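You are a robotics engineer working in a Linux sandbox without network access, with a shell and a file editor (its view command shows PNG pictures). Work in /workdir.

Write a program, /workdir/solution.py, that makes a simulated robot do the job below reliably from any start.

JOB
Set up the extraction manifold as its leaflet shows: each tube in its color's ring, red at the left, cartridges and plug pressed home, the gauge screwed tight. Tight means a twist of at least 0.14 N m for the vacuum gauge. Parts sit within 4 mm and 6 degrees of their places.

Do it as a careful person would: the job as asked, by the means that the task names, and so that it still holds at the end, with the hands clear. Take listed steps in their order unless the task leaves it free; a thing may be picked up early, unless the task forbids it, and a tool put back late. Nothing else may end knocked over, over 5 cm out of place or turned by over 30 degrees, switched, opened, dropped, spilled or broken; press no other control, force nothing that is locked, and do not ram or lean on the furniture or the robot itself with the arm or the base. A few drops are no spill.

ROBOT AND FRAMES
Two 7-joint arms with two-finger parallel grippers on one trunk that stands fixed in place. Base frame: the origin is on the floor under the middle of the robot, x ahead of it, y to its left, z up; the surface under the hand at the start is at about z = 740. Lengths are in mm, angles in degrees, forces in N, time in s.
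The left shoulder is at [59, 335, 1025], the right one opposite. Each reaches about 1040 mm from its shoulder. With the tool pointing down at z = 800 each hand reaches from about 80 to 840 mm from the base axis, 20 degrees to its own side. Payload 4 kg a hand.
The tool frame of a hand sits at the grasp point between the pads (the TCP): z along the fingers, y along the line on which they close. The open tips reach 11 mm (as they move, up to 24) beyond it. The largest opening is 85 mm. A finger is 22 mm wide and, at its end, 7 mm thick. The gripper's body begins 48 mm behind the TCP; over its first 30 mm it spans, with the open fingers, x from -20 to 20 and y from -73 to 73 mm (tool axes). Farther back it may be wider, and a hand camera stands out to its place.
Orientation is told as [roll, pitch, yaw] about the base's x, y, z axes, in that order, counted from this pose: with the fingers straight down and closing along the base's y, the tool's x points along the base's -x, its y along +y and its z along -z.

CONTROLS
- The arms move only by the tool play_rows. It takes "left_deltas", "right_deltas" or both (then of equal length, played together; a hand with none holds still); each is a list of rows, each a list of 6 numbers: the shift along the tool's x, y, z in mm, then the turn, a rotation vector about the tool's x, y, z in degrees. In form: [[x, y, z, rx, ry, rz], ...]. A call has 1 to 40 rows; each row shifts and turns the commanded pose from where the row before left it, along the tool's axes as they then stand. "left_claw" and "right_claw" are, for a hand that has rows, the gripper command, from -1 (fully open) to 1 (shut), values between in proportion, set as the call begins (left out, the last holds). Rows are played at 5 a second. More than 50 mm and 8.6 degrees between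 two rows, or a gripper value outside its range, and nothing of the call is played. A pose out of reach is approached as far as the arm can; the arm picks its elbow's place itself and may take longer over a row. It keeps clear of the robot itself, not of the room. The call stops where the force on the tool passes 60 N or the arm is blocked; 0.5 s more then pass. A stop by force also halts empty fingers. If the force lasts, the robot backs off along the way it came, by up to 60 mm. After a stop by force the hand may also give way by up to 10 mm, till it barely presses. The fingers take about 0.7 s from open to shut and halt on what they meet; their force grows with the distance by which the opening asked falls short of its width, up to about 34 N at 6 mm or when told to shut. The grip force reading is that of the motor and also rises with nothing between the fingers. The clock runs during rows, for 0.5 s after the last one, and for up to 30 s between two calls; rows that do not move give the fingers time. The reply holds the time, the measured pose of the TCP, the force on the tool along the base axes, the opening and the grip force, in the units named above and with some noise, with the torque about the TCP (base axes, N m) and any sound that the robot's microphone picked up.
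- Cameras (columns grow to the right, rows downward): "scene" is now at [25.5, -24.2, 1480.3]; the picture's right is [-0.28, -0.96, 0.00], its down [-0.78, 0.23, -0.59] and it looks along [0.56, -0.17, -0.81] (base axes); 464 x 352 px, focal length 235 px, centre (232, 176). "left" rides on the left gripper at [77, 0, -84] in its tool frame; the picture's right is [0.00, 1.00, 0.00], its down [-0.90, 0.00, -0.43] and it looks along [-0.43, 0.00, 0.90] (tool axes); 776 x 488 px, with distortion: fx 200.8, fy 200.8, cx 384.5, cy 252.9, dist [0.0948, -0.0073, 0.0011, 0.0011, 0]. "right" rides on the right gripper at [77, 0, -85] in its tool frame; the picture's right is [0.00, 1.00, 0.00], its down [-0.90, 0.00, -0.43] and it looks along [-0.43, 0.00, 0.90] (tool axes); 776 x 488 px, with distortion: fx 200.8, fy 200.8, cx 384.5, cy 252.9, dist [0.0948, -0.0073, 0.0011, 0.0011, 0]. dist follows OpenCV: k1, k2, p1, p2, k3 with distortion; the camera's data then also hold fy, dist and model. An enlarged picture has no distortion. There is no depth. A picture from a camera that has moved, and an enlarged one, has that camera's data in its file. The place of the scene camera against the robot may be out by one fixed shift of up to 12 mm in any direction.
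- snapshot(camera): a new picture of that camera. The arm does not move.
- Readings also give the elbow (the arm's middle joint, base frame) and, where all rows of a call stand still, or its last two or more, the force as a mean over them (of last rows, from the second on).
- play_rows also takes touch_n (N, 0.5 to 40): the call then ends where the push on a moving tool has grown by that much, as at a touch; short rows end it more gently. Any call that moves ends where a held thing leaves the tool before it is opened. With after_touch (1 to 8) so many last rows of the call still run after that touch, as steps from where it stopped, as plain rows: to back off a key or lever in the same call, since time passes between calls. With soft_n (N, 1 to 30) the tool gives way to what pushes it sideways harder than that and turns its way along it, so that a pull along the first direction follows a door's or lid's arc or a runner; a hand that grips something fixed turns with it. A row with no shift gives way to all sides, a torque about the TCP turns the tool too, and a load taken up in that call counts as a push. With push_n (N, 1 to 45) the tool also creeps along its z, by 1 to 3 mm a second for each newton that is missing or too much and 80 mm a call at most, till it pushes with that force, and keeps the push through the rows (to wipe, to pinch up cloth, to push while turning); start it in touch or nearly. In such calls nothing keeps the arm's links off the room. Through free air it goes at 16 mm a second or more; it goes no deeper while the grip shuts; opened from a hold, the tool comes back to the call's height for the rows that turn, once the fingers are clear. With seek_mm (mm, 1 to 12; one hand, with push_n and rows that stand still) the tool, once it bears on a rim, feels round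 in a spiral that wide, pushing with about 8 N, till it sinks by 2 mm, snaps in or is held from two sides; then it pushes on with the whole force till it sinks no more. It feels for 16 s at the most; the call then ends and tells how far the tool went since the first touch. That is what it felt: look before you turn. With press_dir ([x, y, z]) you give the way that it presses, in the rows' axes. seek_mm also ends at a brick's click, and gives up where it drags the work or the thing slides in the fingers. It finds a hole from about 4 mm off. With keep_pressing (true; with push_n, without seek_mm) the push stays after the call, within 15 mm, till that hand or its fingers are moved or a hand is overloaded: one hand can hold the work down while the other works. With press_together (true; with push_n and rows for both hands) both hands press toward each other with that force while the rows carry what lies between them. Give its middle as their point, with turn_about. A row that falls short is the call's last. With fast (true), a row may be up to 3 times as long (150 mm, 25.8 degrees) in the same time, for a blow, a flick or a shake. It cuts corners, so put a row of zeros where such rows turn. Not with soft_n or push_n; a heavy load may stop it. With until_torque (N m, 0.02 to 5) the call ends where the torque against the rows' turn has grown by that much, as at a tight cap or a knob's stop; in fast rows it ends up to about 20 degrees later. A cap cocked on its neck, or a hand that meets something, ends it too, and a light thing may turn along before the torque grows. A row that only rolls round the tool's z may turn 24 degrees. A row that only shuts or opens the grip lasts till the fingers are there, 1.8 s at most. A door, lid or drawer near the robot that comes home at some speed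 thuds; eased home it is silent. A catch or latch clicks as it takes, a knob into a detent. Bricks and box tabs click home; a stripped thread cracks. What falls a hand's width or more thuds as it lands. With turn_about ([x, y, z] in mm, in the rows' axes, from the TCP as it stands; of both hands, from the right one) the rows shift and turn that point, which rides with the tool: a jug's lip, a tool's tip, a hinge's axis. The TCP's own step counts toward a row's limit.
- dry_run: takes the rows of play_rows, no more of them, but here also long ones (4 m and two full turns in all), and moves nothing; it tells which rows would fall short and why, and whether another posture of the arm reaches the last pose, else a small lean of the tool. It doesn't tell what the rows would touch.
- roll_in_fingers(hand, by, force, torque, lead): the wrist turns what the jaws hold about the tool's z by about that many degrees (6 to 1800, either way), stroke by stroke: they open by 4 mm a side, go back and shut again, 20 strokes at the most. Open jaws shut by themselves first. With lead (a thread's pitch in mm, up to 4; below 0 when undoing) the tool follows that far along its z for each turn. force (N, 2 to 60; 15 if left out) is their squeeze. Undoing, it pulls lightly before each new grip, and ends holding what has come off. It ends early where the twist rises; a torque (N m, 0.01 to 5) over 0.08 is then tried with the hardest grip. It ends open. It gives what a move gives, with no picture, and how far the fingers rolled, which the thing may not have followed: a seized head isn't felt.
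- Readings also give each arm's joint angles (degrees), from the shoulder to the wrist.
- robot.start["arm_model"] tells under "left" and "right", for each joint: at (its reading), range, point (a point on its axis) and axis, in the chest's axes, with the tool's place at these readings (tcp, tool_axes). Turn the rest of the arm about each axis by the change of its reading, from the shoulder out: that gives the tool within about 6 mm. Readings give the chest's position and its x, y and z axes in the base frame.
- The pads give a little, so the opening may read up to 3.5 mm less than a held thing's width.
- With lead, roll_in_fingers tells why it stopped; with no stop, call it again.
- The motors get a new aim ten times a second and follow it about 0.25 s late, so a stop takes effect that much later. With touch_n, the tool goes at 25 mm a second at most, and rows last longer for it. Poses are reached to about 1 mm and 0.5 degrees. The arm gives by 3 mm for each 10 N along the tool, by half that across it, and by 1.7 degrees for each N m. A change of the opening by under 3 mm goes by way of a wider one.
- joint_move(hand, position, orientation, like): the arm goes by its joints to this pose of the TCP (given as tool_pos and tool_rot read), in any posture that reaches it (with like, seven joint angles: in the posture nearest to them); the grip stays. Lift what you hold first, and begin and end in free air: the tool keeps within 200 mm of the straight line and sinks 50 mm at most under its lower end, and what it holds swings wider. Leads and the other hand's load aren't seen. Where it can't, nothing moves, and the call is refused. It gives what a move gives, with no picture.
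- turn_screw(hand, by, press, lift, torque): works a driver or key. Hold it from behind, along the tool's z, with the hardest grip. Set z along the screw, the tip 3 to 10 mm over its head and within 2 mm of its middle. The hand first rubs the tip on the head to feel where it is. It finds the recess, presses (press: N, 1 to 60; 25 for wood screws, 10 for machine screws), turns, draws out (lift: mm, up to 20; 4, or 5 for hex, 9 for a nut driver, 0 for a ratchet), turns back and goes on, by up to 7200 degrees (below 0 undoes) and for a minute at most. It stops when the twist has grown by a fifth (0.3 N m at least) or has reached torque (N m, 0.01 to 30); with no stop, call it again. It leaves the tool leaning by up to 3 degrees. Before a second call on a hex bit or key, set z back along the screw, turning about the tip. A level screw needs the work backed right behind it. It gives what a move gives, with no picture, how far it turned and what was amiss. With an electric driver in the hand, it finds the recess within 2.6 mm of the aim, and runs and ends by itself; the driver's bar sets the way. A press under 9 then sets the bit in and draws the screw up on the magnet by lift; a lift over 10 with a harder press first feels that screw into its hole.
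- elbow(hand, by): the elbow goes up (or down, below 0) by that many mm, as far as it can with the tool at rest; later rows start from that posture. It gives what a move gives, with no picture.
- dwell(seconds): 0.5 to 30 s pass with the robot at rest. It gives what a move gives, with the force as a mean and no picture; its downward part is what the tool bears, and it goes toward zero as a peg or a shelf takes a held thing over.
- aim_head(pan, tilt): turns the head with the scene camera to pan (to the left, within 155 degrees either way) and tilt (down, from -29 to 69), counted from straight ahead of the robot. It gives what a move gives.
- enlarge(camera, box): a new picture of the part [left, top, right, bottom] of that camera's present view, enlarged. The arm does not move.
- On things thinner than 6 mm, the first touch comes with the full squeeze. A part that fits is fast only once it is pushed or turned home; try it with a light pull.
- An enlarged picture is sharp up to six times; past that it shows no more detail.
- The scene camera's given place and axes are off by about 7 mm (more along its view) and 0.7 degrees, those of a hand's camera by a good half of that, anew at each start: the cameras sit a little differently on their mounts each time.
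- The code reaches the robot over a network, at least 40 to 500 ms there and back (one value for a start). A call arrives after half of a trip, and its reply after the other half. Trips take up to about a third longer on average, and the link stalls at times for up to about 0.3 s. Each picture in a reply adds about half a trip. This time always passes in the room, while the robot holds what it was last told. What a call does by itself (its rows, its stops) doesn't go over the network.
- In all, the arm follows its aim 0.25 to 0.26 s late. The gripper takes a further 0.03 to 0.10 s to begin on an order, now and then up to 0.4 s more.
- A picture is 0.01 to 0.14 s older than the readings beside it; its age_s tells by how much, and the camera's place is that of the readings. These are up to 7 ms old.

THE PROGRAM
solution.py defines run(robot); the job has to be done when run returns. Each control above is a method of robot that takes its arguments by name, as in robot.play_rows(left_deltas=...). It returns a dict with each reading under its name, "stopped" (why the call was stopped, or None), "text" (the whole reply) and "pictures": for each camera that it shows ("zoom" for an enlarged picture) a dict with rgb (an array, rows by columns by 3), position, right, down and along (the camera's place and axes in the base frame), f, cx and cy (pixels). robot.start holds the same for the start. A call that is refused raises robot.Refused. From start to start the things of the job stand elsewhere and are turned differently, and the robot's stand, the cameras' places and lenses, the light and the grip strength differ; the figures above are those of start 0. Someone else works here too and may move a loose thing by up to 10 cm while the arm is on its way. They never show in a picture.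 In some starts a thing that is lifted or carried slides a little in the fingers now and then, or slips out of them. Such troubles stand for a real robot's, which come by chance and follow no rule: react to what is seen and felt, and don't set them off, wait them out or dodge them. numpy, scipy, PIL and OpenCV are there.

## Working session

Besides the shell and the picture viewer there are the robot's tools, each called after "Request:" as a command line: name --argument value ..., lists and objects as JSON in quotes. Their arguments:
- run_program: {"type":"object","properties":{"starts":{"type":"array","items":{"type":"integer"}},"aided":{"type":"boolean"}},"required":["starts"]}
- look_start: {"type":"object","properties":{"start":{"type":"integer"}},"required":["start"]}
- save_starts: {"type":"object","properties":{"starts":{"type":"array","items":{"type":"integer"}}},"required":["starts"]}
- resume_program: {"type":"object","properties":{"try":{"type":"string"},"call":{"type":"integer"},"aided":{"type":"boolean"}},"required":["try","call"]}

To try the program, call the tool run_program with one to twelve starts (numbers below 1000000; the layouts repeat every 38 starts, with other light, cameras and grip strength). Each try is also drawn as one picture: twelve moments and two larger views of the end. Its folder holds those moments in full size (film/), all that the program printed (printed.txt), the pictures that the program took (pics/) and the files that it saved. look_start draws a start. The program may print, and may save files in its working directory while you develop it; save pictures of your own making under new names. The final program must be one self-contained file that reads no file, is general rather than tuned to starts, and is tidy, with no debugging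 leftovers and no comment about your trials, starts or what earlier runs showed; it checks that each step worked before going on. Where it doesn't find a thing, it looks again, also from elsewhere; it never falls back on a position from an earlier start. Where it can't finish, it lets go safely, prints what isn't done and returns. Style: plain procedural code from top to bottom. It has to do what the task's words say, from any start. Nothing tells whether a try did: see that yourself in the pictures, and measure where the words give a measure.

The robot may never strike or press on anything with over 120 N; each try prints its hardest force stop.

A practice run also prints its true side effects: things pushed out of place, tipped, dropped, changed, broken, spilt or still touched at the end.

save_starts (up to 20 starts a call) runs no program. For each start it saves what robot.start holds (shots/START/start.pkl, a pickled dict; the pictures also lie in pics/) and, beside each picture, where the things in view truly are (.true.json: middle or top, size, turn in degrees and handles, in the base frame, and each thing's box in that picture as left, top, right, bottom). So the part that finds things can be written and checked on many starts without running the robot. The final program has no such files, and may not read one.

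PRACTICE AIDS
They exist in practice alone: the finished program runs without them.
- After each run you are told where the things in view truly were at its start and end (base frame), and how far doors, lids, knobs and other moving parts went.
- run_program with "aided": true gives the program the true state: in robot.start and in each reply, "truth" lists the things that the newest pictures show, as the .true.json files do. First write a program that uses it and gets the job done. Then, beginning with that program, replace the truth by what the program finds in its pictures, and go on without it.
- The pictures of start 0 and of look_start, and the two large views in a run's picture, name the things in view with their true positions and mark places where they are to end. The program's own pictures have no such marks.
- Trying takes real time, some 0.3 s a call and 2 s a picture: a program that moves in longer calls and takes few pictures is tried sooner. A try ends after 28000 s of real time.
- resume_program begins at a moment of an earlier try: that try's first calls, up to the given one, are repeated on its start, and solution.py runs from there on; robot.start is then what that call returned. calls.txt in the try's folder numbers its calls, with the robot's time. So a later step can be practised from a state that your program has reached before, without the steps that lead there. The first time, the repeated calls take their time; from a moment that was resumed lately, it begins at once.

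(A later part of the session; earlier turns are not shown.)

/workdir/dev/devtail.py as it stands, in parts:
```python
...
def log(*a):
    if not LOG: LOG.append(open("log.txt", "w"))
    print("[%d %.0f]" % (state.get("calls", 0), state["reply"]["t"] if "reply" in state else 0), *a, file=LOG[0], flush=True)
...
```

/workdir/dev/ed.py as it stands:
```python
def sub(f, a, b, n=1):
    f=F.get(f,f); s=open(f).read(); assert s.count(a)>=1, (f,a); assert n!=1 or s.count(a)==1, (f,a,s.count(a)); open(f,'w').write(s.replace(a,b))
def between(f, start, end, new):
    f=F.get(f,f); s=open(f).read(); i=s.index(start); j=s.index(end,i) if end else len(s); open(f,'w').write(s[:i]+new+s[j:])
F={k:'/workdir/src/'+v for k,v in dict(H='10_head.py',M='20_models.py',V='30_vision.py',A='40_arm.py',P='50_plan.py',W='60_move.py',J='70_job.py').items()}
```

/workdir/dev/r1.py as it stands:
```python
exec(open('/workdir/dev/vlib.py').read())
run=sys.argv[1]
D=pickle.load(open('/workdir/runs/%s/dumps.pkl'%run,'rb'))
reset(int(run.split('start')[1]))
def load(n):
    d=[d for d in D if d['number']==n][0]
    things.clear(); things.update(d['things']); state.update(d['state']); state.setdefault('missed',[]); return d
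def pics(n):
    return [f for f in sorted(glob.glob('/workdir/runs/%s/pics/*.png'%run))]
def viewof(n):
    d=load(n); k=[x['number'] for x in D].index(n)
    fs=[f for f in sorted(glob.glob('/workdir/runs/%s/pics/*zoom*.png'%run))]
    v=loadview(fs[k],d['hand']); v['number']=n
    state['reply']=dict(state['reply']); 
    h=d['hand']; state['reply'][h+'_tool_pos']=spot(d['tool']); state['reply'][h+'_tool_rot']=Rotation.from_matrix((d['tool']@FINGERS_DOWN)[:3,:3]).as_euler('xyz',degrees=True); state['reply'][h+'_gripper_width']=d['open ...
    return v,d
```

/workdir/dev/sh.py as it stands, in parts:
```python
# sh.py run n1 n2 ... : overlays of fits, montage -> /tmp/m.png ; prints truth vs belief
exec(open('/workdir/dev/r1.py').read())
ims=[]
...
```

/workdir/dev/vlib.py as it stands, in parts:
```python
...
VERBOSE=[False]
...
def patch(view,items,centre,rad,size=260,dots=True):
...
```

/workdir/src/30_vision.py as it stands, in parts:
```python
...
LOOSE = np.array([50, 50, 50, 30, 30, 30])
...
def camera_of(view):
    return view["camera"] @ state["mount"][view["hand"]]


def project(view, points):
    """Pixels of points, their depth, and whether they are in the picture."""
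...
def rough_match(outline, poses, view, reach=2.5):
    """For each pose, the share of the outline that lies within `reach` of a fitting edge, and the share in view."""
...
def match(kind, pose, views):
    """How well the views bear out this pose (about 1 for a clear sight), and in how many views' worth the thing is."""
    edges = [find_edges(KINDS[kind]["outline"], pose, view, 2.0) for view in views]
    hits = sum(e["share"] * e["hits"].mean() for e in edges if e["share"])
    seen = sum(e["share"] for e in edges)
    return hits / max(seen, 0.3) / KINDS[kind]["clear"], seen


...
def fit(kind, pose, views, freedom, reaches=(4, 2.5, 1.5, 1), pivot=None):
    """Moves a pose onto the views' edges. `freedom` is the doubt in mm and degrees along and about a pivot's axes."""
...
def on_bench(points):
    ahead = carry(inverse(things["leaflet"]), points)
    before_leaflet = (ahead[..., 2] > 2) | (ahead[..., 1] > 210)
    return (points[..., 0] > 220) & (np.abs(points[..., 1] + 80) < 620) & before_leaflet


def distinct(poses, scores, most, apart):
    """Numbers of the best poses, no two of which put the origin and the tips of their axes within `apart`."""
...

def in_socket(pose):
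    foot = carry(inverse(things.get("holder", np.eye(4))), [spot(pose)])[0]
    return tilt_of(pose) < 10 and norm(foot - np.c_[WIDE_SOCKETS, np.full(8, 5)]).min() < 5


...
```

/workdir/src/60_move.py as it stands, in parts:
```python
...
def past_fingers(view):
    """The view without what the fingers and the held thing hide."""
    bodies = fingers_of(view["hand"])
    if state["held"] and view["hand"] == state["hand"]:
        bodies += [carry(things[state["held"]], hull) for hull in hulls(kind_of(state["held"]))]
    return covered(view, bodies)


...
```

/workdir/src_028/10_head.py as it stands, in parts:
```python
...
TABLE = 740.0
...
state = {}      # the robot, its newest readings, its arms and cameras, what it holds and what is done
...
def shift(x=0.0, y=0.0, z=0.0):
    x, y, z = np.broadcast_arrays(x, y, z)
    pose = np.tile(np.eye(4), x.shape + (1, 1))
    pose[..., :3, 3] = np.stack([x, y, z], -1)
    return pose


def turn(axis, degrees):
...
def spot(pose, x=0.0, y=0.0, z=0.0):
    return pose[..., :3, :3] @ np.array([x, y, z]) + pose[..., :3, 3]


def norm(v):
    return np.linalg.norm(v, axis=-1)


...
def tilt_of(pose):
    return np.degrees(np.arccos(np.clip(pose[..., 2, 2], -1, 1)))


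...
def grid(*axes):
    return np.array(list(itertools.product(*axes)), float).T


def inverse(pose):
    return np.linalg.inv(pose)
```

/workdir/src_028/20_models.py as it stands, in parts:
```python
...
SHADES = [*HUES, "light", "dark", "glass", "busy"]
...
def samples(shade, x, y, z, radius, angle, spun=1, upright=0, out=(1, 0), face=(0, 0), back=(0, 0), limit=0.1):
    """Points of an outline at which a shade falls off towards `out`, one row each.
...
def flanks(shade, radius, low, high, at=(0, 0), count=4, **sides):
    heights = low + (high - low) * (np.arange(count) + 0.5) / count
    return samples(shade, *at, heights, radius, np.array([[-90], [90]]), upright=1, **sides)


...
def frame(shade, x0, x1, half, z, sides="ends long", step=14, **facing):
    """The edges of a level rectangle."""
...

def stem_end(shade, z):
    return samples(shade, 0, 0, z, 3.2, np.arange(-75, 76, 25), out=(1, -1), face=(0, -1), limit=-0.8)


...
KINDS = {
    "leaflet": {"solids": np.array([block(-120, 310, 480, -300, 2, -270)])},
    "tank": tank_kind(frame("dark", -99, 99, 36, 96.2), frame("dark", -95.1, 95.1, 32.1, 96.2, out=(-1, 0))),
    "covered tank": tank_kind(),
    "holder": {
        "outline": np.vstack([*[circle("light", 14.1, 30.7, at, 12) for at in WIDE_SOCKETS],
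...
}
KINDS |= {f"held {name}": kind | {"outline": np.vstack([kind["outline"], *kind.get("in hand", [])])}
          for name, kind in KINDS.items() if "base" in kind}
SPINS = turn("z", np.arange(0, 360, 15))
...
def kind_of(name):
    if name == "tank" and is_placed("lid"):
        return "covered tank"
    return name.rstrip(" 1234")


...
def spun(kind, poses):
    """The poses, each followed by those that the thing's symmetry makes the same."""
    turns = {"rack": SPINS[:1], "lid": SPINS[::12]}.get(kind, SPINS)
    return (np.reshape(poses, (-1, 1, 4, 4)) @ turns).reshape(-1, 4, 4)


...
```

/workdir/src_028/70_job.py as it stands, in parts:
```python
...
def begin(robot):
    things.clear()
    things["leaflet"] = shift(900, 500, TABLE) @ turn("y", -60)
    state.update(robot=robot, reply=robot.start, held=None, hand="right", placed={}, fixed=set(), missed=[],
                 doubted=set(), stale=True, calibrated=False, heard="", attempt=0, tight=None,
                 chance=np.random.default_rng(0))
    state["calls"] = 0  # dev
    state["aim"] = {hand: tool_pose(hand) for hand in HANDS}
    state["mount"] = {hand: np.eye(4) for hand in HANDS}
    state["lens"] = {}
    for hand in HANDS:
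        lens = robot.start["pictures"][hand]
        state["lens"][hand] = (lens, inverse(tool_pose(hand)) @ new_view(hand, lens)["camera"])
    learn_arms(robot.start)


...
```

Request:
run_program --starts '[77,80,81,85]' --aided true

```text
start 77: the program ran to its end; ended at 594 s after 222 calls; force stops 0; side effects: spe rack was dropped, not set down; spe lid was dropped, not set down; picture: runs/029_start77/film.png
truly, at the start (base frame, mm): glass manifold tank middle [574.0, -142.0, 788.0], turned -58.0 degrees; tube rack middle [560.0, -423.0, 780.0], turned -34.0 degrees; manifold lid middle [736.0, -61.0, 767.0], turned 91.0 degrees; red collection tube middle [648.0, 155.0, 782.0], turned -90.0 degrees; yellow collection tube middle [560.0, 154.0, 782.0], turned -90.0 degrees; green collection tube middle [692.0, 155.0, 782.0], turned -90.0 degrees; blue collection tube middle [604.0, 154.0, 782.0], turned -90.0 degrees; extraction cartridge middle [375.0, 27.0, 749.0], turned -117.0 degrees; extraction cartridge middle [594.0, 27.0, 749.0], turned 89.0 degrees; extraction cartridge middle [650.0, 109.0, 782.0], turned -90.0 degrees; extraction cartridge middle [694.0, 109.0, 782.0], turned -90.0 degrees; vacuum gauge middle [730.0, 232.0, 758.0], turned -122.0 degrees; vent plug middle [742.0, 106.0, 765.0], turned -90.0 degrees; parts holder middle [652.0, 131.0, 756.0], turned -90.0 degrees
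truly, at the end (base frame, mm): glass manifold tank middle [574.0, -142.0, 788.0], turned -58.0 degrees; tube rack middle [544.0, -381.0, 763.0], turned -68.0 degrees; manifold lid middle [654.0, -48.0, 776.0], turned 100.0 degrees; red collection tube middle [648.0, 155.0, 782.0], turned -90.0 degrees; yellow collection tube middle [560.0, 154.0, 782.0], turned -90.0 degrees; green collection tube middle [692.0, 155.0, 782.0], turned -90.0 degrees; blue collection tube middle [604.0, 154.0, 782.0], turned -90.0 degrees; extraction cartridge middle [375.0, 27.0, 749.0], turned -117.0 degrees; extraction cartridge middle [580.0, 23.0, 749.0], turned 93.0 degrees; extraction cartridge middle [650.0, 109.0, 782.0], turned -90.0 degrees; extraction cartridge middle [694.0, 109.0, 782.0], turned -90.0 degrees; vacuum gauge middle [730.0, 232.0, 758.0], turned -122.0 degrees; vent plug middle [742.0, 106.0, 765.0], turned -90.0 degrees; parts holder middle [652.0, 131.0, 756.0], turned -90.0 degrees; cover nut middle [625.0, -622.0, 847.0], turned -90.0 degrees; pump head cover middle [625.0, -680.0, 838.0], turned -90.0 degrees
rack ([536.0, -401.0, 780.0], 0) True
rack ([556.0, -418.0, 780.0], 0) True
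rack ([544.0, -381.0, 763.0], 99) False
lid ([736.0, -58.0, 767.0], 0) True
lid ([654.0, -48.0, 776.0], 65) False

start 80: the program ran to its end; ended at 416 s after 159 calls; force stops 0; side effects: spe rack was dropped, not set down; spe lid was dropped, not set down; picture: runs/029_start80/film.png
truly, at the start (base frame, mm): glass manifold tank middle [539.0, -93.0, 788.0], turned -86.0 degrees; tube rack middle [405.0, -329.0, 780.0], turned -86.0 degrees; manifold lid middle [658.0, -72.0, 767.0], turned -85.0 degrees; red collection tube middle [622.0, 165.0, 782.0], turned -75.0 degrees; yellow collection tube middle [537.0, 142.0, 782.0], turned -75.0 degrees; green collection tube middle [665.0, 177.0, 782.0], turned -75.0 degrees; blue collection tube middle [580.0, 153.0, 782.0], turned -75.0 degrees; extraction cartridge middle [403.0, -6.0, 749.0], turned -138.0 degrees; extraction cartridge middle [594.0, 109.0, 782.0], turned -75.0 degrees; extraction cartridge middle [636.0, 121.0, 782.0], turned -75.0 degrees; extraction cartridge middle [679.0, 133.0, 782.0], turned -75.0 degrees; vacuum gauge middle [713.0, 190.0, 770.0], turned -75.0 degrees; vent plug middle [737.0, 118.0, 755.0], turned -174.0 degrees; parts holder middle [632.0, 143.0, 756.0], turned -75.0 degrees; manifold leaflet middle [830.0, -161.0, 873.0], turned -91.0 degrees
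truly, at the end (base frame, mm): glass manifold tank middle [539.0, -93.0, 788.0], turned -86.0 degrees; tube rack middle [421.0, -202.0, 780.0], turned -98.0 degrees; manifold lid middle [626.0, -72.0, 767.0], turned -89.0 degrees; red collection tube middle [622.0, 165.0, 782.0], turned -75.0 degrees; yellow collection tube middle [537.0, 142.0, 782.0], turned -75.0 degrees; green collection tube middle [665.0, 177.0, 782.0], turned -75.0 degrees; blue collection tube middle [580.0, 153.0, 782.0], turned -75.0 degrees; extraction cartridge middle [403.0, -6.0, 749.0], turned -138.0 degrees; extraction cartridge middle [594.0, 109.0, 782.0], turned -75.0 degrees; extraction cartridge middle [636.0, 121.0, 782.0], turned -75.0 degrees; extraction cartridge middle [679.0, 133.0, 782.0], turned -75.0 degrees; vacuum gauge middle [713.0, 190.0, 770.0], turned -75.0 degrees; vent plug middle [737.0, 118.0, 755.0], turned -174.0 degrees; cover nut middle [575.0, -622.0, 847.0], turned -90.0 degrees; pump head cover middle [575.0, -680.0, 838.0], turned -90.0 degrees; rotor spider middle [569.0, -680.0, 833.0], turned -90.0 degrees
rack ([427.0, -263.0, 780.0], 0) True
rack ([417.0, -236.0, 780.0], 0) True
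rack ([421.0, -202.0, 780.0], 0) True
lid ([653.0, -73.0, 767.0], 0) True
lid ([626.0, -72.0, 767.0], 0) True

start 81: the program ran to its end; ended at 510 s after 173 calls; force stops 0; side effects: none; picture: runs/029_start81/film.png
truly, at the start (base frame, mm): glass manifold tank middle [518.0, -130.0, 788.0], turned 93.0 degrees; tube rack middle [513.0, -392.0, 780.0], turned 125.0 degrees; manifold lid middle [656.0, -156.0, 767.0], turned -76.0 degrees; red collection tube middle [605.0, 148.0, 782.0], turned -90.0 degrees; yellow collection tube middle [517.0, 148.0, 782.0], turned -90.0 degrees; green collection tube middle [649.0, 148.0, 782.0], turned -90.0 degrees; blue collection tube middle [561.0, 148.0, 782.0], turned -90.0 degrees; extraction cartridge middle [403.0, 73.0, 749.0], turned 110.0 degrees; extraction cartridge middle [563.0, 101.0, 782.0], turned -90.0 degrees; extraction cartridge middle [607.0, 102.0, 782.0], turned -90.0 degrees; extraction cartridge middle [674.0, 50.0, 749.0], turned -82.0 degrees; vacuum gauge middle [701.0, 222.0, 758.0], turned 52.0 degrees; vent plug middle [730.0, 85.0, 749.0], turned -107.0 degrees; parts holder middle [609.0, 124.0, 756.0], turned -90.0 degrees; manifold leaflet middle [852.0, -179.0, 873.0], turned -92.0 degrees
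truly, at the end (base frame, mm): glass manifold tank middle [518.0, -130.0, 788.0], turned 93.0 degrees; tube rack middle [572.0, -373.0, 763.0], turned 91.0 degrees; manifold lid middle [590.0, -162.0, 765.0], turned -87.0 degrees; red collection tube middle [605.0, 148.0, 782.0], turned -90.0 degrees; yellow collection tube middle [517.0, 148.0, 782.0], turned -90.0 degrees; green collection tube middle [649.0, 148.0, 782.0], turned -90.0 degrees; blue collection tube middle [561.0, 148.0, 782.0], turned -90.0 degrees; extraction cartridge middle [403.0, 73.0, 749.0], turned 110.0 degrees; extraction cartridge middle [563.0, 101.0, 782.0], turned -90.0 degrees; extraction cartridge middle [607.0, 102.0, 782.0], turned -90.0 degrees; extraction cartridge middle [674.0, 50.0, 749.0], turned -82.0 degrees; vacuum gauge middle [701.0, 222.0, 758.0], turned 52.0 degrees; vent plug middle [730.0, 85.0, 749.0], turned -107.0 degrees; cover nut middle [575.0, -622.0, 847.0], turned -90.0 degrees; pump head cover middle [575.0, -680.0, 838.0], turned -90.0 degrees; parts holder middle [609.0, 124.0, 756.0], turned -90.0 degrees
rack ([535.0, -415.0, 780.0], 0) True
rack ([524.0, -401.0, 780.0], 0) True
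rack ([572.0, -373.0, 763.0], 99) False
lid ([590.0, -162.0, 765.0], 139) False

start 85: the program ran to its end; ended at 597 s after 231 calls; force stops 0; side effects: none; picture: runs/029_start85/film.png
truly, at the start (base frame, mm): glass manifold tank middle [450.0, -165.0, 788.0], turned 0.0 degrees; tube rack middle [479.0, -395.0, 780.0], turned 135.0 degrees; manifold lid middle [670.0, -190.0, 767.0], turned 96.0 degrees; red collection tube middle [605.0, 98.0, 782.0], turned -90.0 degrees; yellow collection tube middle [517.0, 98.0, 782.0], turned -90.0 degrees; green collection tube middle [649.0, 98.0, 782.0], turned -90.0 degrees; blue collection tube middle [561.0, 98.0, 782.0], turned -90.0 degrees; extraction cartridge middle [402.0, 13.0, 749.0], turned 0.0 degrees; extraction cartridge middle [470.0, -34.0, 749.0], turned 29.0 degrees; extraction cartridge middle [552.0, -46.0, 749.0], turned 65.0 degrees; extraction cartridge middle [670.0, -12.0, 749.0], turned 158.0 degrees; vacuum gauge middle [707.0, 161.0, 758.0], turned -10.0 degrees; parts holder middle [609.0, 74.0, 756.0], turned -90.0 degrees
truly, at the end (base frame, mm): glass manifold tank middle [450.0, -165.0, 788.0], turned 0.0 degrees; tube rack middle [472.0, -412.0, 763.0], turned 167.0 degrees; manifold lid middle [719.0, -201.0, 767.0], turned 89.0 degrees; red collection tube middle [605.0, 98.0, 782.0], turned -90.0 degrees; yellow collection tube middle [517.0, 98.0, 782.0], turned -90.0 degrees; green collection tube middle [649.0, 98.0, 782.0], turned -90.0 degrees; blue collection tube middle [561.0, 98.0, 782.0], turned -90.0 degrees; extraction cartridge middle [402.0, 13.0, 749.0], turned 0.0 degrees; extraction cartridge middle [470.0, -34.0,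 749.0], turned 29.0 degrees; extraction cartridge middle [552.0, -46.0, 749.0], turned 65.0 degrees; extraction cartridge middle [670.0, -12.0, 749.0], turned 158.0 degrees; vacuum gauge middle [707.0, 161.0, 758.0], turned -10.0 degrees; vent plug middle [735.0, 34.0, 754.0], turned -3.0 degrees; cover nut middle [575.0, -672.0, 847.0], turned -90.0 degrees; pump head cover middle [575.0, -730.0, 838.0], turned -90.0 degrees; rotor spider middle [569.0, -730.0, 833.0], turned -90.0 degrees
rack ([472.0, -412.0, 763.0], 99) False
lid ([668.0, -190.0, 767.0], 0) True
lid ([658.0, -192.0, 767.0], 0) True
lid ([719.0, -201.0, 767.0], 0) True
```

```bash
cd /workdir; export OMP_NUM_THREADS=1 OPENBLAS_NUM_THREADS=1; cp -r runs/029_start77 runs/029_start81 runs/029_start85 data/keep/; cat > /tmp/q.py <<'EOF'
import sys
rows=[]
for run,at in (('029_start77',(544,-381,763)),('029_start81',(572,-373,763)),('029_start85',(472,-412,763)),('029_start81',(590,-162,765))):
    sys.argv=['x',run]; exec(open('/workdir/dev/r1.py').read()); ims=[]
    for n in [d['number'] for d in D][-16:-8]:
        v,d=viewof(n)
        if project(v,np.array(at,float))[2]: ims.append(patch(v,[],at,125,size=310,dots=False))
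    ims+=[ims[0]*0]*5; rows.append(np.hstack(ims[:5]))
Image.fromarray(np.vstack(rows)).save('/tmp/m.png')
EOF
python /tmp/q.py
```

```text
(no output)
```

View /tmp/m.png

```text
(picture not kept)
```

```bash
cd /workdir; export OMP_NUM_THREADS=1 OPENBLAS_NUM_THREADS=1; python -c "
import cv2; print(cv2.__version__, cv2.createLineSegmentDetector())"; cat > /tmp/e.py <<'EOF'
exec(open('/workdir/dev/ed.py').read())
sub('M','''def stem_end(shade, z):''','''def slab(length, half, low, high):
    """A light plate's edges, where they stand against the background, from whichever side it is seen."""
    return np.vstack([frame("light", -length, length, half, z, step=8, face=face, back=back, out=(1, end), limit=0)
                      for z, end in ((low, -1), (high, 1)) for face, back in (((0, end), (1, 0)), ((1, 0), (0, end)))])


def ladder():
    """The light strips that a rack on its side turns upwards: the edges of its base, its ring plate and its posts."""
    plates = [samples("light", np.arange(-75, 76, 10), y, z, 0, 90, spun=0, out=(0, end), face=(1, 0))
              for y, z, end in ((28.5, 0, -1), (28.5, 4.5, 1), (22, 40, -1), (22, 45.4, 1))]
    posts = [samples("light", side * x, 12, np.arange(14, 80, 7), 0, 90 - 90 * side * out, spun=0, upright=1)
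             for side in (-1, 1) for x, out in ((80.3, -1), (86, 1))]
    return np.vstack(plates + posts)


def stem_end(shade, z):''')
sub('M','''KINDS |= {f"held {name}"''','''# rim, plate: a fallen thing's long upper edge (y, z), and the plate by which it is set up again (y, z, thickness)
KINDS["fallen rack"] = KINDS["rack"] | {
    "outline": ladder(), "clear": 0.8, "seats": np.zeros((0, 3)), "rim": (28.5, 2), "plate": (22, 42.7, 5.4)}
KINDS["fallen lid"] = KINDS["lid"] | {
    "outline": np.vstack([slab(99.8, 36.8, 20.5, 26.8), *[flanks("light", 4, 8, 18, (x, y), 2, face=(0, -1), limit=0)
                                                          for x in (-90, 90) for y in (-27, 27)]]),
    "clear": 0.7, "seats": np.zeros((0, 3)), "rim": (36.8, 23.6), "plate": (36.8, 23.6, 6.3)}
KINDS |= {f"held {name}"''')
sub('M','''    return name.rstrip(" 1234")''','''    return "fallen " * (name in state["fallen"]) + name.rstrip(" 1234")''')
sub('M','''    turns = {"rack": SPINS[:1], "lid": SPINS[::12]}.get(kind, SPINS)''','''    turns = SPINS if "length" in KINDS[kind] else SPINS[::12] if kind == "lid" else SPINS[:1]''')
sub('J','''fixed=set(), missed=[],
''','''fixed=set(), missed=[], fallen=set(),
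''')
sub('V','''def in_socket(pose):''','''def long_edges(view, height):
    """The long straight edges in a view, taken to lie at a height over the bench: poses with x along them."""
    grey = np.clip(20 * view["maps"][SHADES.index("light")] - 320, 0, 255).astype(np.uint8)
    lines = cv2.createLineSegmentDetector().detect(grey)[0]
    pixels = np.reshape([] if lines is None else lines, (-1, 2))
    rays = np.c_[(pixels - view["centre"]) / view["f"], np.ones(len(pixels))] @ camera_of(view)[:3, :3].T
    eye = spot(camera_of(view))
    ends = (eye + rays / np.minimum(rays[:, 2:], -0.1) * (TABLE + height - eye[2])).reshape(-1, 2, 3)
    ways = ends[:, 1] - ends[:, 0]
    poses = shift(*ends.mean(1).T) @ turn("z", np.degrees(np.arctan2(ways[:, 1], ways[:, 0])))
    return poses[(norm(ways) > 90) & (norm(ways) < 230) & on_bench(ends.mean(1))]


def search_fallen(kind, views):
    """The pose of a rack or lid that has rolled over about its length, with its y axis upwards; or None."""
    outline, rim = KINDS[kind]["outline"], shift(0, *KINDS[kind]["rim"])
    flip, slide, aside, roll = grid((0, 180), range(-45, 46, 5), (-3, 0, 3), (99,) if "rack" in kind else range(19, 140, 15))
    lays = turn("z", flip) @ shift(slide, aside) @ turn("x", roll) @ inverse(rim)
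    poses = []
    for view in views:
        for height in (55, 70):
            guesses = (long_edges(view, height)[:, None] @ lays).reshape(-1, 4, 4)
            poses.append(guesses[distinct(guesses, rough_match(outline[::3], guesses, view)[0], 12, 8)])
    poses = np.concatenate(poses)
    hits, seen = np.sum([rough_match(outline, poses, view, 3.0) for view in views], axis=0)
    fits = [fit(kind, pose, views, LOOSE, (6, 4, 2.5, 1.5)) for pose in poses[distinct(poses, hits / (seen + 0.7), 10, 8)]]
    scores = [score * seen / (seen + 0.5) for score, seen in (match(kind, pose, views) for pose in fits)]
    log("search", kind, [(round(float(s), 2), spot(p).round().tolist(), round(tilt_of(p))) for s, p in sorted(zip(scores, fits), key=lambda x: -x[0])[:5]])  # dev
    return fits[np.argmax(scores)] if fits and max(scores) > 0.6 else None


def in_socket(pose):''')
EOF
python /tmp/e.py; cat > dev/fa.py <<'EOF'
# fa.py : search_fallen on the kept surveys with fallen things
import sys
rows=[]
for run,lo,hi in (('028_start66',165,181),('028_start66',204,220),('029_start77',-16,-8),('029_start81',-16,-8),('029_start85',-16,-8),('029_start80',-8,None)):
    sys.argv=['x',run]; exec(open('/workdir/dev/r1.py').read())
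    ns=[d['number'] for d in D]; ns=[n for n in ns if lo<=n<=hi] if lo>0 else ns[lo:hi]
    V=[]
    for n in ns:
        v,d=viewof(n); V.append(past_fingers(v))
    T={t['name']:t for x in D if x['number'] in ns for t in x['truth']}
    VERBOSE[0]=True
    for name,key,z in (('rack','tube rack',40),('lid','manifold lid',27)):
        t=time.time(); print(run,name,T[key]['centre'],T[key]['tilt']); p=search_fallen('fallen '+name,V)
        if p is not None:
            print('   err',spot(p,z=z)-T[key]['centre'],'%.1f'%tilt_of(p),'%.1fs'%(time.time()-t),np.round([match('fallen '+name,p,[v]) for v in V],1).tolist())
            if T[key]['tilt']>5:
                best=sorted(V,key=lambda v:-match('fallen '+name,p,[v])[1])[:2]
                rows+=[patch(v,[('fallen '+name,p)],spot(p,z=z),125,size=380) for v in best]
rows+=[rows[0]*0]*16
Image.fromarray(np.vstack([np.hstack(rows[k:k+4]) for k in (0,4,8,12)])).save('/tmp/m.png')
EOF
python dev/fa.py
```

```text
4.12.0 < cv2.LineSegmentDetector 0x7f3101458c10>
028_start66 rack [497.0, -179.0, 794.0] 0
search fallen rack [(0.33, [522.0, -174.0, 779.0], 92), (0.33, [522.0, -186.0, 780.0], 92), (0.32, [522.0, -165.0, 781.0], 94), (0.3, [473.0, -168.0, 780.0], 93), (0.3, [473.0, -198.0, 780.0], 93)]
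028_start66 lid [794.0, -112.0, 765.0] 139
search fallen lid [(0.96, [810.0, -111.0, 787.0], 139), (0.94, [810.0, -112.0, 787.0], 139), (0.89, [808.0, -109.0, 789.0], 139), (0.74, [809.0, -125.0, 789.0], 139), (0.73, [808.0, -96.0, 789.0], 139)]
   err [-2.2   0.71  2.09] 139.0 30.9s [[1.1, 1.0], [1.0, 1.0], [0.0, 0.0], [1.0, 1.0], [1.0, 1.0], [1.1, 1.0], [0.0, 0.0], [1.0, 1.0]]
028_start66 rack [497.0, -179.0, 794.0] 0
search fallen rack [(0.34, [521.0, -174.0, 779.0], 92), (0.34, [522.0, -165.0, 781.0], 94), (0.34, [527.0, -189.0, 771.0], 104), (0.32, [474.0, -179.0, 771.0], 94), (0.32, [473.0, -186.0, 781.0], 93)]
028_start66 lid [794.0, -112.0, 765.0] 139
search fallen lid [(0.95, [809.0, -111.0, 787.0], 139), (0.79, [809.0, -118.0, 788.0], 139), (0.71, [808.0, -98.0, 789.0], 139), (0.7, [809.0, -131.0, 789.0], 139), (0.64, [773.0, -108.0, 752.0], 48)]
   err [-2.27  0.81  2.06] 138.8 32.8s [[1.1, 1.0], [1.0, 1.0], [0.0, 0.0], [1.0, 1.0], [0.9, 1.0], [1.1, 1.0], [0.0, 0.0], [1.1, 1.0]]
029_start77 rack [544.0, -381.0, 763.0] 99
search fallen rack [(0.77, [506.0, -396.0, 769.0], 100), (0.5, [510.0, -406.0, 769.0], 101), (0.49, [502.0, -384.0, 769.0], 99), (0.48, [513.0, -413.0, 769.0], 99), (0.44, [498.0, -376.0, 769.0], 100)]
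   err [-1.41 -0.08 -0.86] 100.0 1.2s [[1.0, 1.0], [0.8, 0.7], [0.8, 1.0], [0.8, 1.0], [0.0, 0.0], [0.0, 0.0], [0.8, 0.4], [0.5, 0.2]]
029_start77 lid [654.0, -48.0, 776.0] 65
search fallen lid [(1.04, [265.0, 302.0, 726.0], 48), (1.01, [269.0, 295.0, 730.0], 48), (0.89, [260.0, 293.0, 720.0], 48), (0.87, [257.0, 293.0, 717.0], 48), (0.87, [257.0, 292.0, 717.0], 48)]
   err [-408.84  350.06  -31.95] 48.4 28.0s [[0.0, 0.0], [0.0, 0.0], [1.4, 1.0], [0.0, 0.0], [0.1, 0.0], [0.0, 0.0], [1.4, 0.4], [0.0, 0.0]]
029_start81 rack [572.0, -373.0, 763.0] 99
search fallen rack [(0.89, [532.0, -373.0, 768.0], 98), (0.61, [533.0, -382.0, 768.0], 97), (0.6, [533.0, -357.0, 768.0], 98), (0.56, [533.0, -345.0, 768.0], 97), (0.55, [533.0, -393.0, 768.0], 97)]
   err [-0.04  0.84 -1.21] 98.4 1.1s [[1.1, 1.0], [1.1, 0.7], [1.0, 1.0], [1.0, 1.0], [0.0, 0.0], [0.0, 0.0], [1.0, 0.4], [0.5, 0.2]]
029_start81 lid [590.0, -162.0, 765.0] 139
search fallen lid [(1.09, [608.0, -161.0, 785.0], 139), (0.69, [609.0, -191.0, 785.0], 139), (0.68, [577.0, -161.0, 755.0], 48), (0.63, [576.0, -161.0, 758.0], 48), (0.61, [600.0, -166.0, 763.0], 110)]
   err [-0.08  0.71 -0.26] 139.2 19.4s [[1.1, 1.0], [1.2, 1.0], [1.1, 1.0], [1.1, 1.0], [1.2, 0.8], [1.1, 0.3], [1.2, 1.0], [1.2, 1.0]]
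029_start85 rack [472.0, -412.0, 763.0] 99
search fallen rack [(0.62, [482.0, -373.0, 768.0], 98), (0.42, [705.0, -215.0, 753.0], 90), (0.4, [705.0, -207.0, 753.0], 90), (0.4, [666.0, -214.0, 759.0], 90), (0.38, [499.0, -379.0, 768.0], 96)]
   err [ 0.84  0.15 -0.89] 98.5 1.1s [[0.7, 1.0], [0.6, 0.3], [0.6, 1.0], [0.9, 1.0], [0.0, 0.0], [0.0, 0.0], [0.7, 0.3], [0.0, 0.0]]
029_start85 lid [719.0, -201.0, 767.0] 0
search fallen lid [(0.74, [726.0, -202.0, 745.0], 32), (0.47, [713.0, -213.0, 774.0], 110), (0.47, [712.0, -211.0, 777.0], 108), (0.46, [713.0, -200.0, 775.0], 110), (0.45, [713.0, -203.0, 776.0], 109)]
   err [21.3  -1.07  0.62] 31.6 17.5s [[0.9, 1.0], [1.0, 0.9], [0.9, 0.6], [0.5, 0.8], [1.1, 0.7], [0.5, 0.9], [1.1, 0.4], [0.5, 1.0]]
029_start80 rack [421.0, -202.0, 780.0] 0
search fallen rack [(0.37, [569.0, -88.0, 769.0], 105), (0.36, [569.0, -60.0, 769.0], 105), (0.35, [440.0, -214.0, 757.0], 85), (0.35, [443.0, -195.0, 757.0], 84), (0.34, [660.0, -86.0, 757.0], 90)]
029_start80 lid [626.0, -72.0, 767.0] 0
search fallen lid [(1.14, [626.0, -73.0, 740.0], 0), (1.12, [625.0, -73.0, 742.0], 3), (0.96, [626.0, -74.0, 743.0], 2), (0.7, [409.0, -201.0, 763.0], 62), (0.59, [632.0, -55.0, 751.0], 17)]
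   err [ 0.34 -1.04  0.11] 0.4 20.0s [[1.0, 0.7], [1.2, 1.0], [1.3, 1.0], [1.2, 0.8], [1.0, 1.0], [1.4, 0.8], [1.4, 1.0], [1.3, 1.0]]
```

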